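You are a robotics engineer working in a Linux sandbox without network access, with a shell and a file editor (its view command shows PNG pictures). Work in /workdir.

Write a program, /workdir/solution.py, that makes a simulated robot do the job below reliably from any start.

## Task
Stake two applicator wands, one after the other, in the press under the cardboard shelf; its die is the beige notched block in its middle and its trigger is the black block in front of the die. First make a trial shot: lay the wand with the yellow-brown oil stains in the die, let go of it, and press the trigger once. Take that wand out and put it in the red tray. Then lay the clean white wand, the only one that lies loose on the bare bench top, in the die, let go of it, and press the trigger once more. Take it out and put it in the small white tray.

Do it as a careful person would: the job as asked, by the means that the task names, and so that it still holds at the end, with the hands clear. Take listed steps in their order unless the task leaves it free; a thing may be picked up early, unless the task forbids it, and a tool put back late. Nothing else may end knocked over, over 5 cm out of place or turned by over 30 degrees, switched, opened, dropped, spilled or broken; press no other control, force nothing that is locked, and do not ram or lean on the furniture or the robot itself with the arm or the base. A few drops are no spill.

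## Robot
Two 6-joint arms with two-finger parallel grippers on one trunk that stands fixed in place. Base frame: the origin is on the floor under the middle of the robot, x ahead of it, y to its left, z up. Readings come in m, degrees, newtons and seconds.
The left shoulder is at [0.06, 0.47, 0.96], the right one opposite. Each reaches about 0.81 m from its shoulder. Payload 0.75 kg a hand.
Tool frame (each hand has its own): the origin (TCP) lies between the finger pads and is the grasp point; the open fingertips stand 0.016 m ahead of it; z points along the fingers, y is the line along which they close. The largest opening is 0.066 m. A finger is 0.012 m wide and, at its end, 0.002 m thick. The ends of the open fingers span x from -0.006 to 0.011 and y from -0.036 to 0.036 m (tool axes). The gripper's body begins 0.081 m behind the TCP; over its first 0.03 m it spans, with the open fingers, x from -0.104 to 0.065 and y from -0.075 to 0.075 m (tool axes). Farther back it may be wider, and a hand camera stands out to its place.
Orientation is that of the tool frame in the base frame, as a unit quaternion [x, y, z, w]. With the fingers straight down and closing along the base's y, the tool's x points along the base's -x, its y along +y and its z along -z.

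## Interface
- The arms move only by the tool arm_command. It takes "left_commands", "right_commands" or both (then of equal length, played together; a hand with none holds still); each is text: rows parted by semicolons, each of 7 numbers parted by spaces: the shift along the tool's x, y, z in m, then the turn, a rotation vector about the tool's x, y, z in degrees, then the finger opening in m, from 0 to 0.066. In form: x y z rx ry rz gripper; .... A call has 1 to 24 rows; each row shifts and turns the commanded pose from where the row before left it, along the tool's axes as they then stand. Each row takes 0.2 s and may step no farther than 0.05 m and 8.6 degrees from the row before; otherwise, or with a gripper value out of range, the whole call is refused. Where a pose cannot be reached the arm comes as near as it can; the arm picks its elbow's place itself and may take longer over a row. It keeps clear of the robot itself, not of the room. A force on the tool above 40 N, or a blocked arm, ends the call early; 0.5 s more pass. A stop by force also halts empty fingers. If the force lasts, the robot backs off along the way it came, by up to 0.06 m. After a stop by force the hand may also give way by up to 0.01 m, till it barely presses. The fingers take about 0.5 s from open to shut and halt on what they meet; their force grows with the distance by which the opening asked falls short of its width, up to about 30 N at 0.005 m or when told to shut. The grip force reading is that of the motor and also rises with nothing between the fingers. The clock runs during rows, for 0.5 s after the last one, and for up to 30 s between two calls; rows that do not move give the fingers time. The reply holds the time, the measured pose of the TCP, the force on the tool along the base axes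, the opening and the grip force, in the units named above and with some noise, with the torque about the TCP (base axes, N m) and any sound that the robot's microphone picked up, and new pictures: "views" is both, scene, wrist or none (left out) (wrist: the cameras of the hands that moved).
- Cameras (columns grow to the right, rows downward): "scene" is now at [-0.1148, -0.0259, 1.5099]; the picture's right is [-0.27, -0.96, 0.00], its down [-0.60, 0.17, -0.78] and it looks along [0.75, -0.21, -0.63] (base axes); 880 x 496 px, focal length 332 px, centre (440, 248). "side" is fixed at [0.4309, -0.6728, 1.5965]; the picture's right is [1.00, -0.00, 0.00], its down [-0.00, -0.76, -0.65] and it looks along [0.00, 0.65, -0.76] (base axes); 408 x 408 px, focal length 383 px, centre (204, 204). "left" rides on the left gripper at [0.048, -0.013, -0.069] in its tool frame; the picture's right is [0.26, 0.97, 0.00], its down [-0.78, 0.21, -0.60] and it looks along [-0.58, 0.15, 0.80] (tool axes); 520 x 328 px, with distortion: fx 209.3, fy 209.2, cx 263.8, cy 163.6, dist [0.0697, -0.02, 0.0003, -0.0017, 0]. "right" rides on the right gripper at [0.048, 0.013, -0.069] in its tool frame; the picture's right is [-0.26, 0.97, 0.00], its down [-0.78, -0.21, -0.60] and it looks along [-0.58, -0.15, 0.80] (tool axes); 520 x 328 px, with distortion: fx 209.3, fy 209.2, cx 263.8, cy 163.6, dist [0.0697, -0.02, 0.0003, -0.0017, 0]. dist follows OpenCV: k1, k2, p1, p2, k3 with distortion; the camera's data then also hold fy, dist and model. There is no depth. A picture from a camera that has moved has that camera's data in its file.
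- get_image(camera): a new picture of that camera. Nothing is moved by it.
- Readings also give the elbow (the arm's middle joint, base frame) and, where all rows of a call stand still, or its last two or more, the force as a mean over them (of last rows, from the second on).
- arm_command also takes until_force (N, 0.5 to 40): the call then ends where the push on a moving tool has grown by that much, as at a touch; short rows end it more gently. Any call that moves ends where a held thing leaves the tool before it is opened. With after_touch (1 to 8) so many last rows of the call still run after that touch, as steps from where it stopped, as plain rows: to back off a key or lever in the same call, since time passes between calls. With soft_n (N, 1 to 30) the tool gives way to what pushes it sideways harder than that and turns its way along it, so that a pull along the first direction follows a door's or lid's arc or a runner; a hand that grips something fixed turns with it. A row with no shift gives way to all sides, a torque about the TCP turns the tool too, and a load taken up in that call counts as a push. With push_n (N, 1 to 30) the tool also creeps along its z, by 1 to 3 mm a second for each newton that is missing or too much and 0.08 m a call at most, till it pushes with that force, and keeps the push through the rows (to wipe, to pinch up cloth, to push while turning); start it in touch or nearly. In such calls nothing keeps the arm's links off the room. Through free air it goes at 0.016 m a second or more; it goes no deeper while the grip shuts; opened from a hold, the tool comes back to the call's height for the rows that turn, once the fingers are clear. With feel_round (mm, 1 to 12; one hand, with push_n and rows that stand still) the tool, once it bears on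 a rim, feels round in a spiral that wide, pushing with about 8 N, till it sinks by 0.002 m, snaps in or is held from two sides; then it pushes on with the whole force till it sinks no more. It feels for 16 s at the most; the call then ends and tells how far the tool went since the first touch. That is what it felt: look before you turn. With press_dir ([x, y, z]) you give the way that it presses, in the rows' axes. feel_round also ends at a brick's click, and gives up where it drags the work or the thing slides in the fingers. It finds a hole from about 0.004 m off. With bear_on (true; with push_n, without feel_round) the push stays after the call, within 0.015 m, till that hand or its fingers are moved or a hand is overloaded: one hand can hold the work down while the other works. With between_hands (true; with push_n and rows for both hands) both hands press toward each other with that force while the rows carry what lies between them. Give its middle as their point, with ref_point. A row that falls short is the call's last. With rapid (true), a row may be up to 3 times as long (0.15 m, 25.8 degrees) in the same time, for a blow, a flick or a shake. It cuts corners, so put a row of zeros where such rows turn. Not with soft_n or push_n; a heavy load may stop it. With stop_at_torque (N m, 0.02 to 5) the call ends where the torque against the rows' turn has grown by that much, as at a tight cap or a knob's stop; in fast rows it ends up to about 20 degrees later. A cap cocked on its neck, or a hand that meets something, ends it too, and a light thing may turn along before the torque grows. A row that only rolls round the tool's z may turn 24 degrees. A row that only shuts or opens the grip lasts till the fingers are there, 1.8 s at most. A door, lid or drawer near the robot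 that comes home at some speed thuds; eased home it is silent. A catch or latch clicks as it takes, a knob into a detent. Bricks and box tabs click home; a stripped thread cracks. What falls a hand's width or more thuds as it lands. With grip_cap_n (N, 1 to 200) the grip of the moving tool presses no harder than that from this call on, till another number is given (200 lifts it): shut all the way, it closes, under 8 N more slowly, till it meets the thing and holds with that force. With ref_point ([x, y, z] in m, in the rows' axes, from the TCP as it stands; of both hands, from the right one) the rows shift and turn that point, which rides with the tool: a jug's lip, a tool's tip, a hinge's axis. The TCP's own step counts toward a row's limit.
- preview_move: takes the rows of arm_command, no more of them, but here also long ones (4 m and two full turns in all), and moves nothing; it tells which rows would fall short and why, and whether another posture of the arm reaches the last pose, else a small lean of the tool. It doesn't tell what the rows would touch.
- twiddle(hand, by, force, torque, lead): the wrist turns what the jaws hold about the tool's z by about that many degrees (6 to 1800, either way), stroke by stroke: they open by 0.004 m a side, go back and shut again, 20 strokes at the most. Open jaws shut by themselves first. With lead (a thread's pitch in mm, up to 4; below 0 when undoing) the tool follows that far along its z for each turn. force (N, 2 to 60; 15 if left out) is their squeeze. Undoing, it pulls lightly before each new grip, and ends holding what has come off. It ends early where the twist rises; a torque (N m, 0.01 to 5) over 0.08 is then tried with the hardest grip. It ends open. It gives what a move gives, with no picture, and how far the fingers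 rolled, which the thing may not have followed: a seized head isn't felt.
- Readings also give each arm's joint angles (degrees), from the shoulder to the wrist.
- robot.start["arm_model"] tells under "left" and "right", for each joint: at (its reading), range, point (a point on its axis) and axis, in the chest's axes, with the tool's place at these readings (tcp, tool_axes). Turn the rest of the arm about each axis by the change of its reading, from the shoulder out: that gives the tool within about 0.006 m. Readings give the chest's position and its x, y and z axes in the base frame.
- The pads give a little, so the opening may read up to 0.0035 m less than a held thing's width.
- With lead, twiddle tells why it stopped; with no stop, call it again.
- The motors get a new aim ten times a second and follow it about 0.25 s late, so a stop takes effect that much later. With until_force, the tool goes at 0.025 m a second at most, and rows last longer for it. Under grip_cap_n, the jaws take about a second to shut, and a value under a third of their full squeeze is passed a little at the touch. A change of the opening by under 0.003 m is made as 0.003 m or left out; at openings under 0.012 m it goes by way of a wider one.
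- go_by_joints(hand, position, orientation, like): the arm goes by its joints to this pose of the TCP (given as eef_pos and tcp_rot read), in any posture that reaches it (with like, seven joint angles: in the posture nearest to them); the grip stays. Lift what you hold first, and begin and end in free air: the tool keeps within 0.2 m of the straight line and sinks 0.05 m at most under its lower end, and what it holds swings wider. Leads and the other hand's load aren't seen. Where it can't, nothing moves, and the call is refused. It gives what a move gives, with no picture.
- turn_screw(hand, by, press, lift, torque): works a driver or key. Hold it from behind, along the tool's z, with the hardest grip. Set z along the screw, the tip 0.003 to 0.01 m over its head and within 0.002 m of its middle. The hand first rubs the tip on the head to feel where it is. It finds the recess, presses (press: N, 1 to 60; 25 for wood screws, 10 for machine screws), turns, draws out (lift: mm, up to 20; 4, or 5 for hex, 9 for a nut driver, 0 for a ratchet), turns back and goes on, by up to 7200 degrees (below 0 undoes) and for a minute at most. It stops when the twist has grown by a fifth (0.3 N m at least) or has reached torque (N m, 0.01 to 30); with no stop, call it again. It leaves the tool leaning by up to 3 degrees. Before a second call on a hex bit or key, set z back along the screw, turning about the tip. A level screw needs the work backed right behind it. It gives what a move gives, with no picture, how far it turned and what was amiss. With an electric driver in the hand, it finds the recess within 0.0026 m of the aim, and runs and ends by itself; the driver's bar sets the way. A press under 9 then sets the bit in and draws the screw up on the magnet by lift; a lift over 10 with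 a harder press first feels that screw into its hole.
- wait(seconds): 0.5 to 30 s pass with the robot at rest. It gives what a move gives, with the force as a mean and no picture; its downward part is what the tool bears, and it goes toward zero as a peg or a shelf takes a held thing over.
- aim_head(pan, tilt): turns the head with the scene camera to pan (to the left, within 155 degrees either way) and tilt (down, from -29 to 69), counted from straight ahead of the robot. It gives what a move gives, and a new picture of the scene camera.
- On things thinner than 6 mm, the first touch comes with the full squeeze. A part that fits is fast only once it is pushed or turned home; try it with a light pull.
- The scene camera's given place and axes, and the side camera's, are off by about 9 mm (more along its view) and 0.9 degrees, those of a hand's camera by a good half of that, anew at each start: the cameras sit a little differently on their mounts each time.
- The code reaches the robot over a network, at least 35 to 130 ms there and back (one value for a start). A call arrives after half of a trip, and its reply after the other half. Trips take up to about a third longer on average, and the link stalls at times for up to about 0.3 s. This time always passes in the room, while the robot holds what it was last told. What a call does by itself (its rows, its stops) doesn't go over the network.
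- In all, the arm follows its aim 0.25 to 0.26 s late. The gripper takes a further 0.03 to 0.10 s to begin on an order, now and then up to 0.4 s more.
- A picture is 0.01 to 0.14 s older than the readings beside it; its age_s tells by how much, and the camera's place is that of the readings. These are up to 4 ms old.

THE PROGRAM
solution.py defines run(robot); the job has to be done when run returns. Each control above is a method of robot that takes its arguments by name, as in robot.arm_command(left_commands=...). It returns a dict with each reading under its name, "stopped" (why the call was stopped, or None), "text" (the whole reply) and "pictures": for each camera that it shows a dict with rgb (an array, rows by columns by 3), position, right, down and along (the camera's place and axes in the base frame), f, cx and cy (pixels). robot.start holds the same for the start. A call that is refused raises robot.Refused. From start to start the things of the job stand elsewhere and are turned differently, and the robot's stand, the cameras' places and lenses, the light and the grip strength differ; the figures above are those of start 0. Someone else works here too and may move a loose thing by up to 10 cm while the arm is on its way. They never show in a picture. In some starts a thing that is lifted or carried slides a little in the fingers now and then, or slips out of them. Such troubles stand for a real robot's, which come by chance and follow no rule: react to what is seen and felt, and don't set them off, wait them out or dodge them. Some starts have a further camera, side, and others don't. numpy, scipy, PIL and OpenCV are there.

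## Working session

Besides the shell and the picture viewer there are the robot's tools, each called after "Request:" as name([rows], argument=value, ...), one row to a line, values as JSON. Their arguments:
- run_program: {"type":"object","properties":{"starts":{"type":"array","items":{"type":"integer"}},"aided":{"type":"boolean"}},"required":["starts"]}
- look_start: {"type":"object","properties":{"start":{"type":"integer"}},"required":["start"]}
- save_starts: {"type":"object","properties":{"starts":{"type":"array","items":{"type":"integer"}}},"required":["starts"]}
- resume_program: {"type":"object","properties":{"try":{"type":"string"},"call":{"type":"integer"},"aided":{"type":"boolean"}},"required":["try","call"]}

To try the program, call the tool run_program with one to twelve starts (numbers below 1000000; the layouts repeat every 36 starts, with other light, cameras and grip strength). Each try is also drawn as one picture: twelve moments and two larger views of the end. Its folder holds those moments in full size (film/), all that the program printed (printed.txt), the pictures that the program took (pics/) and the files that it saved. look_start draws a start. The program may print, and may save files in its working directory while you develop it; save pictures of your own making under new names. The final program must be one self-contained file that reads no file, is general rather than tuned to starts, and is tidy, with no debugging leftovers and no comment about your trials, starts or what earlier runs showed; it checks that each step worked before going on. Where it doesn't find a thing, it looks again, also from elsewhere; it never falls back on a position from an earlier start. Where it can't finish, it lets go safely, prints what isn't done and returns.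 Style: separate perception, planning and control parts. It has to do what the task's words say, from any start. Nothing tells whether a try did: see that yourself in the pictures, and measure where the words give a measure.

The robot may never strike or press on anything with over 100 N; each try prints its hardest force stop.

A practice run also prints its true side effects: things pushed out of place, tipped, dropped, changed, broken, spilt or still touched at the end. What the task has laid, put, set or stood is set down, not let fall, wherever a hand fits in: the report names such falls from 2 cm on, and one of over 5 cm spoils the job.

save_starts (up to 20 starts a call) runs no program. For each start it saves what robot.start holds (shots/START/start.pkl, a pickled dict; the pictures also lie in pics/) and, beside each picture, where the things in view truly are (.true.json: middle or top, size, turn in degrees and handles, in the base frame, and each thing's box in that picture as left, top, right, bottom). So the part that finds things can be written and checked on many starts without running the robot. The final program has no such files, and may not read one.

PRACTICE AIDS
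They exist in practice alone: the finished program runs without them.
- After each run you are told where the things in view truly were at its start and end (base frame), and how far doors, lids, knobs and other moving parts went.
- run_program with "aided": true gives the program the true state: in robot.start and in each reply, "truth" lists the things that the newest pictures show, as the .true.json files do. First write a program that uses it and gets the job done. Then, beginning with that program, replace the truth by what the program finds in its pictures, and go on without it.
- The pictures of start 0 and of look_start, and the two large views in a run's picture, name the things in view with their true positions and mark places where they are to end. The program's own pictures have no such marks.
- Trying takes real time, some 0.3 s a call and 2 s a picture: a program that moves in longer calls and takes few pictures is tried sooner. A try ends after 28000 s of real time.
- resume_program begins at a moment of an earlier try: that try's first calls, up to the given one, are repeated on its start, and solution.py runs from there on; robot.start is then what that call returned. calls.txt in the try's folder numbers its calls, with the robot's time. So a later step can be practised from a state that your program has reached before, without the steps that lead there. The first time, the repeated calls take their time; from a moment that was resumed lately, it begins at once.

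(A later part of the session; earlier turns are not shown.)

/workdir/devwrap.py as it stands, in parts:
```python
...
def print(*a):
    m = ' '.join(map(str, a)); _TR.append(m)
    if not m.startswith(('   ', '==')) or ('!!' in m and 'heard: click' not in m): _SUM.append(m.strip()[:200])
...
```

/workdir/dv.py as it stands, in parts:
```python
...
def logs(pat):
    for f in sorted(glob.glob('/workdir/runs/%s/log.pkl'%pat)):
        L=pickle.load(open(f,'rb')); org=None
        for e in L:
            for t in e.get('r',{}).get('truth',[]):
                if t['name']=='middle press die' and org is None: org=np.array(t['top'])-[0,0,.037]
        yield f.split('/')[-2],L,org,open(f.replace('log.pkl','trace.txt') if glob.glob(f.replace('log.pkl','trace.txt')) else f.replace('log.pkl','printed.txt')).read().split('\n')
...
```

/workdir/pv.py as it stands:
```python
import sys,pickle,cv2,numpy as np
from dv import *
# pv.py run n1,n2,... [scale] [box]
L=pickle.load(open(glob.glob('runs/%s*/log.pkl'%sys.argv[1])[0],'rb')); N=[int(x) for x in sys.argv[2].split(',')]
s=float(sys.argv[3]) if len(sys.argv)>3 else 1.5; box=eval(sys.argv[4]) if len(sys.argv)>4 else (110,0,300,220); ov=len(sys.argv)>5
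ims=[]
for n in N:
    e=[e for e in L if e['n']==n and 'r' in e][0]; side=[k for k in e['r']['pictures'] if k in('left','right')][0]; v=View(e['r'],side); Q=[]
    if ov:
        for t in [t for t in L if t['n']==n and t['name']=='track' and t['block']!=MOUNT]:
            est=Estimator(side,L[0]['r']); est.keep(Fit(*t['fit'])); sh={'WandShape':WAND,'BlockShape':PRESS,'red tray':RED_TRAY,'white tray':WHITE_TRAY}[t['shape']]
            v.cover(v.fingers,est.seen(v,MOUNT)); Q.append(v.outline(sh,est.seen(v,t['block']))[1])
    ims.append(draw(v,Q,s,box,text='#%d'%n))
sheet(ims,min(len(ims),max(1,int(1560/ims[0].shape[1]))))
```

```bash
cd /workdir; cat > t34.py <<'EOF'
from dv import *
for name,L,org,T in logs(sys.argv[1]):
    last={}
    for e in L:
        for t in e.get('r',{}).get('truth',[]) or []:
            if 'wand' in t['name'] or 'flocked' in t['name'] or 'pin' in t['name']: continue
            c=(np.array(t.get('centre',t.get('top')))-org)*1000
            if t['name'] in last and norm(c-last[t['name']][1])>1.2: print(name,t['name'],'#%d..%d'%(last[t['name']][0],e['n']),last[t['name']][1].round(),c.round())
            last[t['name']]=(e['n'],c)
EOF
python3 t34.py "020_*"; sed -n 8,62p runs/020_start47/trace.txt | cut -c1-170
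```

```text
020_start36 cardboard sheet #5..5 [252.  31. 142.] [252.  33. 135.]
020_start36 cardboard sheet #5..6 [252.  33. 135.] [252.  31. 142.]
020_start36 cardboard sheet #6..6 [252.  31. 142.] [252.  33. 135.]
020_start36 cardboard sheet #7..7 [252.  33. 135.] [252.  31. 142.]
020_start36 cardboard sheet #7..7 [252.  31. 142.] [252.  35. 128.]
020_start36 cardboard sheet #7..8 [252.  35. 128.] [252.  33. 135.]
020_start36 cardboard sheet #8..8 [252.  33. 135.] [252.  31. 142.]
020_start36 cardboard sheet #8..8 [252.  31. 142.] [252.  35. 128.]
020_start36 cardboard sheet #9..9 [252.  35. 128.] [252.  33. 135.]
020_start36 cardboard sheet #9..9 [252.  33. 135.] [252.  31. 142.]
020_start36 cardboard sheet #9..10 [252.  31. 142.] [252.  35. 128.]
020_start36 cardboard sheet #10..10 [252.  35. 128.] [252.  33. 135.]
020_start36 cardboard sheet #10..10 [252.  33. 135.] [252.  31. 142.]
020_start36 cardboard sheet #18..52 [252.  31. 142.] [252.  35. 128.]
020_start36 cardboard sheet #52..52 [252.  35. 128.] [252.  33. 135.]
020_start36 cardboard sheet #52..52 [252.  33. 135.] [252.  31. 142.]
020_start36 cardboard sheet #52..53 [252.  31. 142.] [252.  35. 128.]
020_start36 cardboard sheet #53..53 [252.  35. 128.] [252.  33. 135.]
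020_start36 cardboard sheet #53..53 [252.  33. 135.] [252.  31. 142.]
020_start36 cardboard sheet #53..54 [252.  31. 142.] [252.  35. 128.]
020_start36 cardboard sheet #54..54 [252.  35. 128.] [252.  33. 135.]
020_start36 cardboard sheet #54..54 [252.  33. 135.] [252.  31. 142.]
020_start36 cardboard sheet #54..55 [252.  31. 142.] [252.  35. 128.]
020_start36 cardboard sheet #55..55 [252.  35. 128.] [252.  33. 135.]
020_start36 cardboard sheet #55..55 [252.  33. 135.] [252.  31. 142.]
020_start36 cardboard sheet #55..56 [252.  31. 142.] [252.  35. 128.]
020_start36 cardboard sheet #56..56 [252.  35. 128.] [252.  33. 135.]
020_start36 cardboard sheet #56..56 [252.  33. 135.] [252.  31. 142.]
020_start36 cardboard sheet #56..57 [252.  31. 142.] [252.  35. 128.]
020_start36 cardboard sheet #57..57 [252.  35. 128.] [252.  33. 135.]
020_start36 cardboard sheet #57..57 [252.  33. 135.] [252.  31. 142.]
020_start36 cardboard sheet #57..58 [252.  31. 142.] [252.  35. 128.]
020_start36 cardboard sheet #58..58 [252.  35. 128.] [252.  33. 135.]
020_start36 cardboard sheet #58..58 [252.  33. 135.] [252.  31. 142.]
020_start36 cardboard sheet #58..59 [252.  31. 142.] [252.  35. 128.]
020_start36 cardboard sheet #59..59 [252.  35. 128.] [252.  33. 135.]
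020_start36 cardboard sheet #59..59 [252.  33. 135.] [252.  31. 142.]
020_start36 cardboard sheet #59..60 [252.  31. 142.] [252.  35. 128.]
020_start36 cardboard sheet #60..60 [252.  35. 128.] [252.  33. 135.]
020_start36 cardboard sheet #60..60 [252.  33. 135.] [252.  31. 142.]
020_start36 cardboard sheet #60..61 [252.  31. 142.] [252.  35. 128.]
020_start36 cardboard sheet #67..67 [252.  35. 128.] [252.  33. 135.]
020_start36 cardboard sheet #67..68 [252.  33. 135.] [252.  35. 128.]
020_start36 cardboard sheet #68..68 [252.  35. 128.] [252.  33. 135.]
020_start36 cardboard sheet #68..69 [252.  33. 135.] [252.  35. 128.]
020_start36 cardboard sheet #70..70 [252.  35. 128.] [252.  33. 135.]
020_start36 cardboard sheet #70..70 [252.  33. 135.] [252.  31. 142.]
020_start36 cardboard sheet #70..71 [252.  31. 142.] [252.  35. 128.]
020_start36 cardboard sheet #71..71 [252.  35. 128.] [252.  33. 135.]
020_start36 cardboard sheet #71..71 [252.  33. 135.] [252.  31. 142.]
020_start36 cardboard sheet #71..72 [252.  31. 142.] [252.  35. 128.]
020_start36 cardboard sheet #72..72 [252.  35. 128.] [252.  33. 135.]
020_start36 cardboard sheet #72..72 [252.  33. 135.] [252.  31. 142.]
020_start36 cardboard sheet #72..73 [252.  31. 142.] [252.  35. 128.]
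020_start36 cardboard sheet #73..73 [252.  35. 128.] [252.  33. 135.]
020_start36 cardboard sheet #73..73 [252.  33. 135.] [252.  31. 142.]
020_start36 cardboard sheet #73..74 [252.  31. 142.] [252.  35. 128.]
020_start36 cardboard sheet #74..74 [252.  35. 128.] [252.  33. 135.]
020_start36 cardboard sheet #74..74 [252.  33. 135.] [252.  31. 142.]
020_start36 cardboard sheet #74..75 [252.  31. 142.] [252.  35. 128.]
020_start36 cardboard sheet #75..75 [252.  35. 128.] [252.  33. 135.]
020_start36 cardboard sheet #75..75 [252.  33. 135.] [252.  31. 142.]
020_start36 cardboard sheet #75..76 [252.  31. 142.] [252.  35. 128.]
020_start36 cardboard sheet #76..76 [252.  35. 128.] [252.  33. 135.]
020_start36 cardboard sheet #76..76 [252.  33. 135.] [252.  31. 142.]
020_start36 cardboard sheet #76..77 [252.  31. 142.] [252.  35. 128.]
020_start36 cardboard sheet #77..77 [252.  35. 128.] [252.  33. 135.]
020_start36 cardboard sheet #77..77 [252.  33. 135.] [252.  31. 142.]
020_start36 cardboard sheet #77..78 [252.  31. 142.] [252.  35. 128.]
020_start36 cardboard sheet #78..78 [252.  35. 128.] [252.  33. 135.]
020_start36 cardboard sheet #78..78 [252.  33. 135.] [252.  31. 142.]
020_start36 cardboard sheet #78..79 [252.  31. 142.] [252.  35. 128.]
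020_start36 cardboard sheet #79..79 [252.  35. 128.] [252.  33. 135.]
020_start36 cardboard sheet #79..79 [252.  33. 135.] [252.  31. 142.]
020_start36 cardboard sheet #79..80 [252.  31. 142.] [252.  35. 128.]
020_start36 cardboard sheet #80..80 [252.  35. 128.] [252.  33. 135.]
020_start36 cardboard sheet #80..80 [252.  33. 135.] [252.  31. 142.]
020_start36 cardboard sheet #80..81 [252.  31. 142.] [252.  35. 128.]
020_start36 cardboard sheet #81..81 [252.  35. 128.] [252.  33. 135.]
020_start36 cardboard sheet #81..81 [252.  33. 135.] [252.  31. 142.]
020_start36 cardboard sheet #81..82 [252.  31. 142.] [252.  35. 128.]
020_start36 cardboard sheet #82..82 [252.  35. 128.] [252.  33. 135.]
020_start36 cardboard sheet #82..82 [252.  33. 135.] [252.  31. 142.]
020_start36 cardboard sheet #82..83 [252.  31. 142.] [252.  35. 128.]
020_start36 cardboard sheet #83..83 [252.  35. 128.] [252.  33. 135.]
020_start36 cardboard sheet #83..83 [252.  33. 135.] [252.  31. 142.]
020_start36 cardboard sheet #83..84 [252.  31. 142.] [252.  35. 128.]
020_start36 cardboard sheet #84..84 [252.  35. 128.] [252.  33. 135.]
020_start36 cardboard sheet #84..84 [252.  33. 135.] [252.  31. 142.]
020_start36 middle press trigger #84..85 [-11. -12.  33.] [-11. -12.  35.]
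020_start36 cardboard sheet #84..85 [252.  31. 142.] [252.  35. 128.]
020_start36 cardboard sheet #85..85 [252.  35. 128.] [252.  33. 135.]
020_start36 cardboard sheet #85..85 [252.  33. 135.] [252.  31. 142.]
020_start36 cardboard sheet #85..86 [252.  31. 142.] [252.  35. 128.]
020_start36 cardboard sheet #86..86 [252.  35. 128.] [252.  33. 135.]
020_start36 cardboard sheet #86..86 [252.  33. 135.] [252.  31. 142.]
020_start36 cardboard sheet #86..87 [252.  31. 142.] [252.  35. 128.]
020_start36 cardboard sheet #87..87 [252.  35. 128.] [252.  33. 135.]
020_start36 cardboard sheet #87..87 [252.  33. 135.] [252.  31. 142.]
020_start36 cardboard sheet #87..88 [252.  31. 142.] [252.  35. 128.]
020_start36 cardboard sheet #88..88 [252.  35. 128.] [252.  33. 135.]
020_start36 cardboard sheet #88..88 [252.  33. 135.] [252.  31. 142.]
020_start36 cardboard sheet #88..89 [252.  31. 142.] [252.  35. 128.]
020_start36 cardboard sheet #89..89 [252.  35. 128.] [252.  33. 135.]
020_start36 cardboard sheet #89..89 [252.  33. 135.] [252.  31. 142.]
020_start36 cardboard sheet #89..90 [252.  31. 142.] [252.  35. 128.]
020_start36 cardboard sheet #90..90 [252.  35. 128.] [252.  33. 135.]
020_start36 cardboard sheet #90..90 [252.  33. 135.] [252.  31. 142.]
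020_start36 cardboard sheet #90..91 [252.  31. 142.] [252.  35. 128.]
020_start36 cardboard sheet #91..91 [252.  35. 128.] [252.  33. 135.]
020_start36 cardboard sheet #91..91 [252.  33. 135.] [252.  31. 142.]
020_start36 cardboard sheet #91..92 [252.  31. 142.] [252.  35. 128.]
020_start36 cardboard sheet #92..92 [252.  35. 128.] [252.  33. 135.]
020_start36 cardboard sheet #92..92 [252.  33. 135.] [252.  31. 142.]
020_start36 cardboard sheet #92..93 [252.  31. 142.] [252.  35. 128.]
020_start36 cardboard sheet #93..93 [252.  35. 128.] [252.  33. 135.]
020_start36 cardboard sheet #93..93 [252.  33. 135.] [252.  31. 142.]
020_start36 cardboard sheet #93..94 [252.  31. 142.] [252.  35. 128.]
020_start36 cardboard sheet #97..97 [252.  35. 128.] [252.  33. 135.]
020_start36 cardboard sheet #97..97 [252.  33. 135.] [252.  31. 142.]
020_start36 cardboard sheet #97..98 [252.  31. 142.] [252.  35. 128.]
020_start36 cardboard sheet #98..98 [252.  35. 128.] [252.  33. 135.]
020_start36 cardboard sheet #98..98 [252.  33. 135.] [252.  31. 142.]
020_start36 cardboard sheet #102..102 [252.  31. 142.] [252.  33. 135.]
020_start36 cardboard sheet #103..103 [252.  33. 135.] [252.  31. 142.]
020_start36 cardboard sheet #103..104 [252.  31. 142.] [252.  35. 128.]
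020_start36 cardboard sheet #104..104 [252.  35. 128.] [252.  33. 135.]
020_start36 cardboard sheet #104..105 [252.  33. 135.] [252.  35. 128.]
020_start36 cardboard sheet #105..105 [252.  35. 128.] [252.  33. 135.]
020_start36 cardboard sheet #105..106 [252.  33. 135.] [252.  35. 128.]
020_start36 cardboard sheet #106..106 [252.  35. 128.] [252.  33. 135.]
020_start36 cardboard sheet #106..107 [252.  33. 135.] [252.  35. 128.]
020_start36 cardboard sheet #107..107 [252.  35. 128.] [252.  33. 135.]
020_start36 cardboard sheet #107..108 [252.  33. 135.] [252.  31. 142.]
020_start36 cardboard sheet #108..108 [252.  31. 142.] [252.  33. 135.]
020_start36 cardboard sheet #108..109 [252.  33. 135.] [252.  31. 142.]
020_start36 cardboard sheet #109..109 [252.  31. 142.] [252.  33. 135.]
020_start36 cardboard sheet #109..110 [252.  33. 135.] [252.  31. 142.]
020_start36 cardboard sheet #110..110 [252.  31. 142.] [252.  33. 135.]
020_start36 cardboard sheet #116..116 [252.  33. 135.] [252.  35. 128.]
020_start36 cardboard sheet #116..116 [252.  35. 128.] [252.  31. 142.]
020_start36 cardboard sheet #116..117 [252.  31. 142.] [252.  33. 135.]
020_start36 cardboard sheet #117..117 [252.  33. 135.] [252.  35. 128.]
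020_start36 cardboard sheet #117..117 [252.  35. 128.] [252.  31. 142.]
020_start36 cardboard sheet #117..169 [252.  31. 142.] [252.  35. 128.]
020_start36 cardboard sheet #169..169 [252.  35. 128.] [252.  33. 135.]
020_start36 cardboard sheet #169..169 [252.  33. 135.] [252.  31. 142.]
020_start36 cardboard sheet #169..170 [252.  31. 142.] [252.  35. 128.]
020_start36 cardboard sheet #170..170 [252.  35. 128.] [252.  33. 135.]
020_start36 cardboard sheet #170..170 [252.  33. 135.] [252.  31. 142.]
020_start36 cardboard sheet #170..171 [252.  31. 142.] [252.  35. 128.]
020_start36 cardboard sheet #171..171 [252.  35. 128.] [252.  33. 135.]
020_start36 cardboard sheet #171..171 [252.  33. 135.] [252.  31. 142.]
020_start36 cardboard sheet #171..172 [252.  31. 142.] [252.  35. 128.]
020_start36 cardboard sheet #172..172 [252.  35. 128.] [252.  33. 135.]
020_start36 cardboard sheet #172..172 [252.  33. 135.] [252.  31. 142.]
020_start36 cardboard sheet #172..173 [252.  31. 142.] [252.  35. 128.]
020_start36 cardboard sheet #173..173 [252.  35. 128.] [252.  33. 135.]
020_start36 cardboard sheet #173..173 [252.  33. 135.] [252.  31. 142.]
020_start36 cardboard sheet #173..174 [252.  31. 142.] [252.  35. 128.]
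020_start36 cardboard sheet #174..174 [252.  35. 128.] [252.  33. 135.]
020_start36 cardboard sheet #174..174 [252.  33. 135.] [252.  31. 142.]
020_start36 cardboard sheet #174..175 [252.  31. 142.] [252.  35. 128.]
020_start36 cardboard sheet #175..175 [252.  35. 128.] [252.  33. 135.]
020_start36 cardboard sheet #175..176 [252.  33. 135.] [252.  35. 128.]
020_start36 cardboard sheet #186..186 [252.  35. 128.] [252.  33. 135.]
020_start36 cardboard sheet #186..186 [252.  33. 135.] [252.  31. 142.]
020_start36 cardboard sheet #186..187 [252.  31. 142.] [252.  35. 128.]
020_start36 cardboard sheet #187..187 [252.  35. 128.] [252.  33. 135.]
020_start36 cardboard sheet #187..187 [252.  33. 135.] [252.  31. 142.]
020_start36 cardboard sheet #187..188 [252.  31. 142.] [252.  35. 128.]
020_start36 cardboard sheet #188..188 [252.  35. 128.] [252.  33. 135.]
020_start36 cardboard sheet #188..188 [252.  33. 135.] [252.  31. 142.]
020_start36 cardboard sheet #188..190 [252.  31. 142.] [252.  35. 128.]
020_start36 cardboard sheet #190..190 [252.  35. 128.] [252.  33. 135.]
020_start36 cardboard sheet #190..190 [252.  33. 135.] [252.  31. 142.]
020_start36 cardboard sheet #190..191 [252.  31. 142.] [252.  35. 128.]
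020_start36 cardboard sheet #191..191 [252.  35. 128.] [252.  33. 135.]
020_start36 cardboard sheet #191..191 [252.  33. 135.] [252.  31. 142.]
020_start36 cardboard sheet #191..192 [252.  31. 142.] [252.  35. 128.]
020_start36 cardboard sheet #192..192 [252.  35. 128.] [252.  33. 135.]
020_start36 cardboard sheet #192..192 [252.  33. 135.] [252.  31. 142.]
020_start36 cardboard sheet #192..193 [252.  31. 142.] [252.  35. 128.]
020_start36 cardboard sheet #193..193 [252.  35. 128.] [252.  33. 135.]
020_start36 cardboard sheet #193..193 [252.  33. 135.] [252.  31. 142.]
020_start36 cardboard sheet #193..194 [252.  31. 142.] [252.  35. 128.]
020_start36 cardboard sheet #194..194 [252.  35. 128.] [252.  33. 135.]
020_start36 cardboard sheet #194..194 [252.  33. 135.] [252.  31. 142.]
020_start36 cardboard sheet #194..195 [252.  31. 142.] [252.  35. 128.]
020_start36 cardboard sheet #195..195 [252.  35. 128.] [252.  33. 135.]
020_start36 cardboard sheet #195..195 [252.  33. 135.] [252.  31. 142.]
020_start36 cardboard sheet #195..196 [252.  31. 142.] [252.  35. 128.]
020_start36 cardboard sheet #196..196 [252.  35. 128.] [252.  33. 135.]
020_start36 cardboard sheet #196..196 [252.  33. 135.] [252.  31. 142.]
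020_start36 cardboard sheet #196..197 [252.  31. 142.] [252.  35. 128.]
020_start36 cardboard sheet #197..197 [252.  35. 128.] [252.  33. 135.]
020_start36 cardboard sheet #197..197 [252.  33. 135.] [252.  31. 142.]
020_start36 cardboard sheet #197..198 [252.  31. 142.] [252.  35. 128.]
020_start36 cardboard sheet #198..198 [252.  35. 128.] [252.  33. 135.]
020_start36 cardboard sheet #198..198 [252.  33. 135.] [252.  31. 142.]
020_start36 cardboard sheet #198..199 [252.  31. 142.] [252.  35. 128.]
020_start36 cardboard sheet #199..199 [252.  35. 128.] [252.  33. 135.]
020_start36 cardboard sheet #199..199 [252.  33. 135.] [252.  31. 142.]
020_start36 cardboard sheet #199..200 [252.  31. 142.] [252.  35. 128.]
020_start36 cardboard sheet #200..200 [252.  35. 128.] [252.  33. 135.]
020_start36 cardboard sheet #200..200 [252.  33. 135.] [252.  31. 142.]
020_start36 cardboard sheet #200..201 [252.  31. 142.] [252.  35. 128.]
020_start36 cardboard sheet #201..201 [252.  35. 128.] [252.  33. 135.]
020_start36 cardboard sheet #201..201 [252.  33. 135.] [252.  31. 142.]
020_start36 middle press trigger #201..202 [-11. -12.  33.] [-11. -12.  35.]
020_start36 cardboard sheet #201..202 [252.  31. 142.] [252.  35. 128.]
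020_start36 cardboard sheet #202..202 [252.  35. 128.] [252.  33. 135.]
< truncated lines 213-1429 >
...52.  31. 142.] [252.  35. 128.]
020_start67 cardboard sheet #84..84 [252.  35. 128.] [252.  33. 135.]
020_start67 cardboard sheet #84..84 [252.  33. 135.] [252.  31. 142.]
020_start67 cardboard sheet #84..85 [252.  31. 142.] [252.  35. 128.]
020_start67 cardboard sheet #85..85 [252.  35. 128.] [252.  33. 135.]
020_start67 cardboard sheet #85..85 [252.  33. 135.] [252.  31. 142.]
020_start67 cardboard sheet #85..86 [252.  31. 142.] [252.  35. 128.]
020_start67 cardboard sheet #86..86 [252.  35. 128.] [252.  33. 135.]
020_start67 cardboard sheet #86..86 [252.  33. 135.] [252.  31. 142.]
020_start67 cardboard sheet #86..87 [252.  31. 142.] [252.  35. 128.]
020_start67 cardboard sheet #87..87 [252.  35. 128.] [252.  33. 135.]
020_start67 cardboard sheet #87..87 [252.  33. 135.] [252.  31. 142.]
020_start67 cardboard sheet #87..88 [252.  31. 142.] [252.  35. 128.]
020_start67 cardboard sheet #88..88 [252.  35. 128.] [252.  33. 135.]
020_start67 cardboard sheet #88..88 [252.  33. 135.] [252.  31. 142.]
020_start67 cardboard sheet #88..89 [252.  31. 142.] [252.  35. 128.]
020_start67 cardboard sheet #89..89 [252.  35. 128.] [252.  33. 135.]
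020_start67 cardboard sheet #89..89 [252.  33. 135.] [252.  31. 142.]
020_start67 cardboard sheet #89..90 [252.  31. 142.] [252.  35. 128.]
020_start67 cardboard sheet #90..90 [252.  35. 128.] [252.  33. 135.]
020_start67 cardboard sheet #90..90 [252.  33. 135.] [252.  31. 142.]
020_start67 cardboard sheet #90..91 [252.  31. 142.] [252.  35. 128.]
020_start67 cardboard sheet #91..91 [252.  35. 128.] [252.  33. 135.]
020_start67 cardboard sheet #91..91 [252.  33. 135.] [252.  31. 142.]
020_start67 cardboard sheet #91..92 [252.  31. 142.] [252.  35. 128.]
020_start67 cardboard sheet #92..92 [252.  35. 128.] [252.  33. 135.]
020_start67 cardboard sheet #92..93 [252.  33. 135.] [252.  35. 128.]
020_start67 cardboard sheet #93..93 [252.  35. 128.] [252.  33. 135.]
020_start67 cardboard sheet #93..94 [252.  33. 135.] [252.  35. 128.]
020_start67 cardboard sheet #94..94 [252.  35. 128.] [252.  33. 135.]
020_start67 cardboard sheet #94..94 [252.  33. 135.] [252.  31. 142.]
020_start67 cardboard sheet #94..95 [252.  31. 142.] [252.  35. 128.]
020_start67 cardboard sheet #95..95 [252.  35. 128.] [252.  33. 135.]
020_start67 cardboard sheet #95..96 [252.  33. 135.] [252.  35. 128.]
020_start67 cardboard sheet #96..96 [252.  35. 128.] [252.  33. 135.]
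020_start67 cardboard sheet #96..97 [252.  33. 135.] [252.  35. 128.]
020_start67 cardboard sheet #97..97 [252.  35. 128.] [252.  33. 135.]
020_start67 cardboard sheet #97..98 [252.  33. 135.] [252.  35. 128.]
020_start67 cardboard sheet #98..98 [252.  35. 128.] [252.  33. 135.]
020_start67 cardboard sheet #98..98 [252.  33. 135.] [252.  31. 142.]
020_start67 cardboard sheet #98..99 [252.  31. 142.] [252.  35. 128.]
020_start67 cardboard sheet #99..99 [252.  35. 128.] [252.  33. 135.]
020_start67 cardboard sheet #99..99 [252.  33. 135.] [252.  31. 142.]
020_start67 cardboard sheet #103..103 [252.  31. 142.] [252.  33. 135.]
020_start67 cardboard sheet #103..104 [252.  33. 135.] [252.  31. 142.]
020_start67 cardboard sheet #104..104 [252.  31. 142.] [252.  33. 135.]
020_start67 cardboard sheet #104..104 [252.  33. 135.] [252.  35. 128.]
020_start67 cardboard sheet #104..105 [252.  35. 128.] [252.  31. 142.]
020_start67 cardboard sheet #105..105 [252.  31. 142.] [252.  33. 135.]
020_start67 cardboard sheet #105..105 [252.  33. 135.] [252.  35. 128.]
020_start67 cardboard sheet #105..106 [252.  35. 128.] [252.  31. 142.]
020_start67 cardboard sheet #106..106 [252.  31. 142.] [252.  33. 135.]
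020_start67 cardboard sheet #106..106 [252.  33. 135.] [252.  35. 128.]
020_start67 cardboard sheet #106..107 [252.  35. 128.] [252.  31. 142.]
020_start67 cardboard sheet #107..107 [252.  31. 142.] [252.  33. 135.]
020_start67 cardboard sheet #107..108 [252.  33. 135.] [252.  31. 142.]
020_start67 cardboard sheet #108..108 [252.  31. 142.] [252.  33. 135.]
020_start67 cardboard sheet #108..109 [252.  33. 135.] [252.  31. 142.]
020_start67 cardboard sheet #109..109 [252.  31. 142.] [252.  33. 135.]
020_start67 cardboard sheet #109..110 [252.  33. 135.] [252.  31. 142.]
020_start67 cardboard sheet #112..112 [252.  31. 142.] [252.  33. 135.]
020_start67 cardboard sheet #112..112 [252.  33. 135.] [252.  35. 128.]
020_start67 cardboard sheet #120..120 [252.  35. 128.] [252.  33. 135.]
020_start67 cardboard sheet #120..120 [252.  33. 135.] [252.  31. 142.]
020_start67 cardboard sheet #120..121 [252.  31. 142.] [252.  35. 128.]
020_start67 cardboard sheet #121..121 [252.  35. 128.] [252.  33. 135.]
020_start67 cardboard sheet #121..121 [252.  33. 135.] [252.  31. 142.]
020_start67 cardboard sheet #121..169 [252.  31. 142.] [252.  35. 128.]
020_start67 cardboard sheet #169..169 [252.  35. 128.] [252.  33. 135.]
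020_start67 cardboard sheet #169..169 [252.  33. 135.] [252.  31. 142.]
020_start67 cardboard sheet #169..170 [252.  31. 142.] [252.  35. 128.]
020_start67 cardboard sheet #170..170 [252.  35. 128.] [252.  33. 135.]
020_start67 cardboard sheet #170..170 [252.  33. 135.] [252.  31. 142.]
020_start67 cardboard sheet #170..171 [252.  31. 142.] [252.  35. 128.]
020_start67 cardboard sheet #171..171 [252.  35. 128.] [252.  33. 135.]
020_start67 cardboard sheet #171..171 [252.  33. 135.] [252.  31. 142.]
020_start67 cardboard sheet #171..172 [252.  31. 142.] [252.  35. 128.]
020_start67 cardboard sheet #172..172 [252.  35. 128.] [252.  33. 135.]
020_start67 cardboard sheet #172..172 [252.  33. 135.] [252.  31. 142.]
020_start67 cardboard sheet #172..173 [252.  31. 142.] [252.  35. 128.]
020_start67 cardboard sheet #173..173 [252.  35. 128.] [252.  33. 135.]
020_start67 cardboard sheet #173..174 [252.  33. 135.] [252.  35. 128.]
020_start67 cardboard sheet #182..182 [252.  35. 128.] [252.  33. 135.]
020_start67 cardboard sheet #182..183 [252.  33. 135.] [252.  35. 128.]
020_start67 cardboard sheet #183..183 [252.  35. 128.] [252.  33. 135.]
020_start67 cardboard sheet #183..184 [252.  33. 135.] [252.  35. 128.]
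020_start67 cardboard sheet #184..184 [252.  35. 128.] [252.  33. 135.]
020_start67 middle press trigger #184..185 [-11. -12.  35.] [-11. -12.  33.]
020_start67 cardboard sheet #184..185 [252.  33. 135.] [252.  35. 128.]
020_start67 cardboard sheet #185..185 [252.  35. 128.] [252.  33. 135.]
020_start67 middle press trigger #185..186 [-11. -12.  33.] [-11. -12.  35.]
020_start67 cardboard sheet #185..186 [252.  33. 135.] [252.  35. 128.]
020_start67 cardboard sheet #190..190 [252.  35. 128.] [252.  33. 135.]
020_start67 cardboard sheet #190..190 [252.  33. 135.] [252.  31. 142.]
020_start67 cardboard sheet #190..191 [252.  31. 142.] [252.  35. 128.]
020_start67 cardboard sheet #191..191 [252.  35. 128.] [252.  33. 135.]
020_start67 cardboard sheet #191..191 [252.  33. 135.] [252.  31. 142.]
020_start67 cardboard sheet #191..192 [252.  31. 142.] [252.  35. 128.]
020_start67 cardboard sheet #192..192 [252.  35. 128.] [252.  33. 135.]
020_start67 cardboard sheet #192..192 [252.  33. 135.] [252.  31. 142.]
020_start67 cardboard sheet #192..193 [252.  31. 142.] [252.  35. 128.]
020_start67 cardboard sheet #193..193 [252.  35. 128.] [252.  33. 135.]
020_start67 cardboard sheet #193..193 [252.  33. 135.] [252.  31. 142.]
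020_start67 cardboard sheet #193..194 [252.  31. 142.] [252.  35. 128.]
020_start67 cardboard sheet #194..194 [252.  35. 128.] [252.  33. 135.]
020_start67 cardboard sheet #194..194 [252.  33. 135.] [252.  31. 142.]
020_start67 cardboard sheet #194..195 [252.  31. 142.] [252.  35. 128.]
020_start67 cardboard sheet #195..195 [252.  35. 128.] [252.  33. 135.]
020_start67 cardboard sheet #195..195 [252.  33. 135.] [252.  31. 142.]
020_start67 cardboard sheet #195..196 [252.  31. 142.] [252.  35. 128.]
020_start67 cardboard sheet #196..196 [252.  35. 128.] [252.  33. 135.]
020_start67 cardboard sheet #196..196 [252.  33. 135.] [252.  31. 142.]
020_start67 cardboard sheet #196..197 [252.  31. 142.] [252.  35. 128.]
020_start67 cardboard sheet #197..197 [252.  35. 128.] [252.  33. 135.]
020_start67 cardboard sheet #197..197 [252.  33. 135.] [252.  31. 142.]
020_start67 cardboard sheet #197..198 [252.  31. 142.] [252.  35. 128.]
020_start67 cardboard sheet #198..198 [252.  35. 128.] [252.  33. 135.]
020_start67 cardboard sheet #198..198 [252.  33. 135.] [252.  31. 142.]
020_start67 cardboard sheet #198..199 [252.  31. 142.] [252.  35. 128.]
020_start67 cardboard sheet #199..199 [252.  35. 128.] [252.  33. 135.]
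020_start67 cardboard sheet #199..199 [252.  33. 135.] [252.  31. 142.]
020_start67 cardboard sheet #199..200 [252.  31. 142.] [252.  35. 128.]
020_start67 cardboard sheet #200..200 [252.  35. 128.] [252.  33. 135.]
020_start67 cardboard sheet #200..200 [252.  33. 135.] [252.  31. 142.]
020_start67 cardboard sheet #200..201 [252.  31. 142.] [252.  35. 128.]
020_start67 cardboard sheet #201..201 [252.  35. 128.] [252.  33. 135.]
020_start67 cardboard sheet #201..201 [252.  33. 135.] [252.  31. 142.]
020_start67 middle press trigger #201..202 [-11. -12.  33.] [-11. -12.  35.]
020_start67 cardboard sheet #201..202 [252.  31. 142.] [252.  35. 128.]
020_start67 cardboard sheet #202..202 [252.  35. 128.] [252.  33. 135.]
020_start67 cardboard sheet #202..202 [252.  33. 135.] [252.  31. 142.]
020_start67 cardboard sheet #202..203 [252.  31. 142.] [252.  35. 128.]
020_start67 cardboard sheet #203..203 [252.  35. 128.] [252.  33. 135.]
020_start67 cardboard sheet #203..203 [252.  33. 135.] [252.  31. 142.]
020_start67 cardboard sheet #203..207 [252.  31. 142.] [252.  35. 128.]
020_start67 cardboard sheet #216..216 [252.  35. 128.] [252.  33. 135.]
020_start67 cardboard sheet #216..216 [252.  33. 135.] [252.  31. 142.]
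020_start67 cardboard sheet #216..217 [252.  31. 142.] [252.  35. 128.]
020_start67 cardboard sheet #217..217 [252.  35. 128.] [252.  33. 135.]
020_start67 cardboard sheet #217..217 [252.  33. 135.] [252.  31. 142.]
   #11 travel(1) ([  40. -390.  200.] y-15 p38 r0) err [-2.3  2.2 -2.4] rot 1.0 e92
   #12 tray q1.00 ([  77.6 -345.7    0.1] h83.9 d-0.0)
== right find_wand #12
   #13 travel(1) ([ -40. -310.  130.] y-5 p35 r0) err [0.8 1.3 2.7] rot 0.8 e112
   #14 lying q0.89 ([ -18.7 -287.6    8.5] h-89.8 d3.3) true [ -20 -304    9] err [ 1.4 -0.1 -1.5] tilt 90 intool [-57.3 -21.5 112.6]
   looks_like True True
== right take_loose #14
   #15 travel(1) ([ -34.2 -282.4   63. ] y-90 p10 r16) err [0.2 1.2 2.1] rot 0.6 e95
   #16 lying q0.96 ([ -17.9 -287.     7.9] h-89.8 d0.7) true [ -20 -304    9] err [ 2.2  0.5 -1.3] tilt 90 intool [-4.1  1.2 60.2]
   #17 travel(1) ([ -18.7 -282.3   65.2] y-90 p10 r0) err [-0.8  3.9  1.2] rot 0.8 e77
   #18 lying q0.83 ([ -18.9 -286.3    7.7] h-89.7 d1.2) true [ -20 -304    9] err [ 1.2  1.2 -1.6] tilt 90 intool [-1.8  0.2 59.4]
   #18 lying q0.84 ([ -18.5 -286.4    9. ] h-89.7 d0.0) true [ -20 -304    9] err [ 1.6  1.1 -0. ] tilt 90 intool [-1.5  0.2 59.1]
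   #19 slide(1) ([ -18.5 -281.2   43.2] y-90 p10 r-0) err [1.6 2.3 2.8] rot 0.7 e77
   #20 lying q0.85 ([ -18.4 -286.7    9. ] h-89.8 d0.0) true [ -20 -304    9] err [ 1.6  0.8 -0. ] tilt 90 intool [ 1.6  1.5 37.4]
   #22 sink(2) ([ -18.5 -281.5   30.2] y-90 p10 r-0) err [-1.2  0.  -1.5] rot 0.6 e78
   #23 lying q0.70 ([ -18.4 -287.1    9. ] h-89.9 d0.0) true [ -20 -304    9] err [ 1.6  0.4 -0. ] tilt 90 intool [ 2.  -1.5 19.9]
   #25 sink(2) ([ -18.4 -281.8   20.2] y-90 p10 r-0) err [0.7 0.3 1. ] rot 0.1 e78
   #26 lying q0.62 ([ -18.5 -287.     9. ] h-89.9 d0.0) true [ -20 -304    9] err [ 1.5  0.5 -0. ] tilt 90 intool [ 3.4  0.5 12.6]
   #27 fingers -> 17.5 force 9.7
   #28 slide(1) ([ -18.8 -282.6   64. ] y-90 p10 r-0) err [-0.3  1.4 -2.6] rot 0.7 e76
   #29 held q0.58 ([ -19.1 -285.1   50.3] h-90.8 d3.8) true [ -21 -303   51] err [ 1.6  1.4 -1.8] tilt 90 intool [ 2.   0.2 12.1]
   #29 held q0.47 ([ -18.8 -285.1   50. ] h-90.2 d0.5) true [ -21 -303   51] err [ 2.1  1.4 -1.2] tilt 90 intool [ 1.9 -0.2 12.3]
== right put_down #29
   #30 travel(1) ([  -8.6 -433.1   68.3] y-30 p10 r0) err [ 0.6  3.3 -1.2] rot 1.0 e87
   #31 slide(1) ([  -8.6 -433.1   38.3] y-30 p10 r0) err [1.3 2.9 2.3] rot 0.9 e88
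   #33 sink(2) ([  -8.6 -433.1   23.3] y-30 p10 r0) err [-0.2  0.1 -0.7] rot 0.3 e88
== right release #33
   #35 slide(1) ([  -9.1 -433.2   67.6] y-30 p10 r-0) err [-2.1  2.9 -3.9] rot 1.0 e88
== right take_loose #36
   #37 travel(1) ([ -14.6 -433.8   62.9] y-30 p35 r4) err [0.8 4.3 1.1] rot 0.7 e109
   #38 lying q0.95 ([  -4.6 -436.8    8.3] h-31.2 d-0.3) true [   7 -445    9] err [ 2.5 -0.4 -0.6] tilt 90 intool [-22.4   6.   52.3]
   #39 travel(1) ([  -7.  -420.9   61.9] y-30 p35 r-12) err [-0.1  2.   0.9] rot 1.0 e101
   #40 lying q0.90 ([  -5.5 -436.7    7.9] h-31.5 d-0.4) true [   7 -445    9] err [ 1.6 -0.4 -1. ] tilt 90 intool [-24.3   4.1  52.7]
   #40 lying q0.90 ([  -5.3 -436.7    9. ] h-31.5 d-0.0) true [   7 -445    9] err [ 1.7 -0.3 -0. ] tilt 90 intool [-24.1   4.1  52.3]
   #41 slide(1) ([ -12.6 -432.2   41. ] y-32 p35 r-0) err [2.6 4.2 2.1] rot 1.0 e106
   #42 lying q0.94 ([  -5.6 -436.6    9. ] h-31.4 d-0.0) true [   7 -445    9] err [ 1.5 -0.2 -0. ] tilt 90 intool [-10.5   4.6  32.9]
   #44 sink(2) ([ -12.9 -432.1   28. ] y-31 p35 r-0) err [-0.7 -0.4 -0.3] rot 0.3 e107
   #45 lying q0.89 ([  -5.6 -436.9    9. ] h-31.4 d-0.0) true [   7 -445    9] err [ 1.5 -0.5 -0. ] tilt 90 intool [-2.  -0.9 19.7]
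   #46 sink(1) ([ -12.9 -432.4   18. ] y-31 p35 r-0) err [-1.3 -0.6 -0.1] rot 0.5 e107
   #47 lying q0.89 ([  -5.8 -436.9    9. ] h-31.3 d-0.0) true [   7 -445    9] err [ 1.3 -0.4 -0. ] tilt 90 intool [ 2.8 -1.  12.4]
   #48 fingers -> 17.5 force 10.0
   #49 slide(1) ([ -13.4 -432.8   63. ] y-31 p35 r-0) err [ 0.3  2.5 -0.7] rot 0.7 e107
   #50 held q0.67 ([  -5.6 -434.7   53.9] h-31.4 d0.3) true [   7 -443   53] err [ 1.5 -0.3  0.8] tilt 90 intool [ 2.3 -0.2 12. ]
   #50 held q0.72 ([  -5.7 -434.8   53.8] h-31.5 d0.5) true [   7 -443   53] err [ 1.4 -0.4  0.7] tilt 90 intool [ 2.3 -0.1 12. ]
== right lay_in_die #50
   #52 travel(2) ([-26.7  -0.1 102.7] y-0 p33 r-0) err [1. 2. 4.] rot 0.6 e65
   #53 held q0.78 ([-16.7   1.6  96.3] h-0.4 d-3.0) true [-2  1 97] err [1.8 0.4 0.2] tilt 91 intool [ 2.2 -0.1 13.1]
   #53 held q0.78 ([-17.3   1.5  97.2] h0.1 d1.4) true [-2  1 97] err [ 1.2  0.5 -0.2] tilt 91 intool [ 2.3 -0.1 12. ]
   #53 press q0.68 tool ([-26.    1.3 105.6] y-0 p34 r0)
   #54 slide(1) ([-26.7  -0.   81.7] y-0 p33 r-0) err [0.7 0.9 3.9] rot 0.4 e66
   #55 held q0.74 ([-17.    0.8  75.7] h-0.5 d-1.7) true [-2  1 76] err [ 1.5 -0.4  0.2] tilt 92 intool [ 2.2 -0.1 12.9]
   #55 held q0.79 ([-17.4   0.7  76.5] h-0.1 d1.6) true [-2  1 76] err [ 1.1 -0.3  0. ] tilt 92 intool [ 2.3 -0.1 12. ]
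   #55 press q0.67 tool ([-26.    0.9  85.3] y-0 p33 r0)
   #58 sink(3) ([-26.7  -0.   67.7] y-0 p33 r-0) err [ 0.4 -0.8 -1. ] rot 0.5 e66
   #59 held q0.89 ([-17.6  -1.   57.4] h-0.5 d-0.3) true [-2 -1 57] err [ 0.9 -0.1  0.5] tilt 92 intool [ 2.5 -0.1 12.3]
```

```bash
cd /workdir; python3 pv.py 020_start64 122,124,128,130 1.5 "(60,0,400,200)" ov
```

```text
(no output)
```

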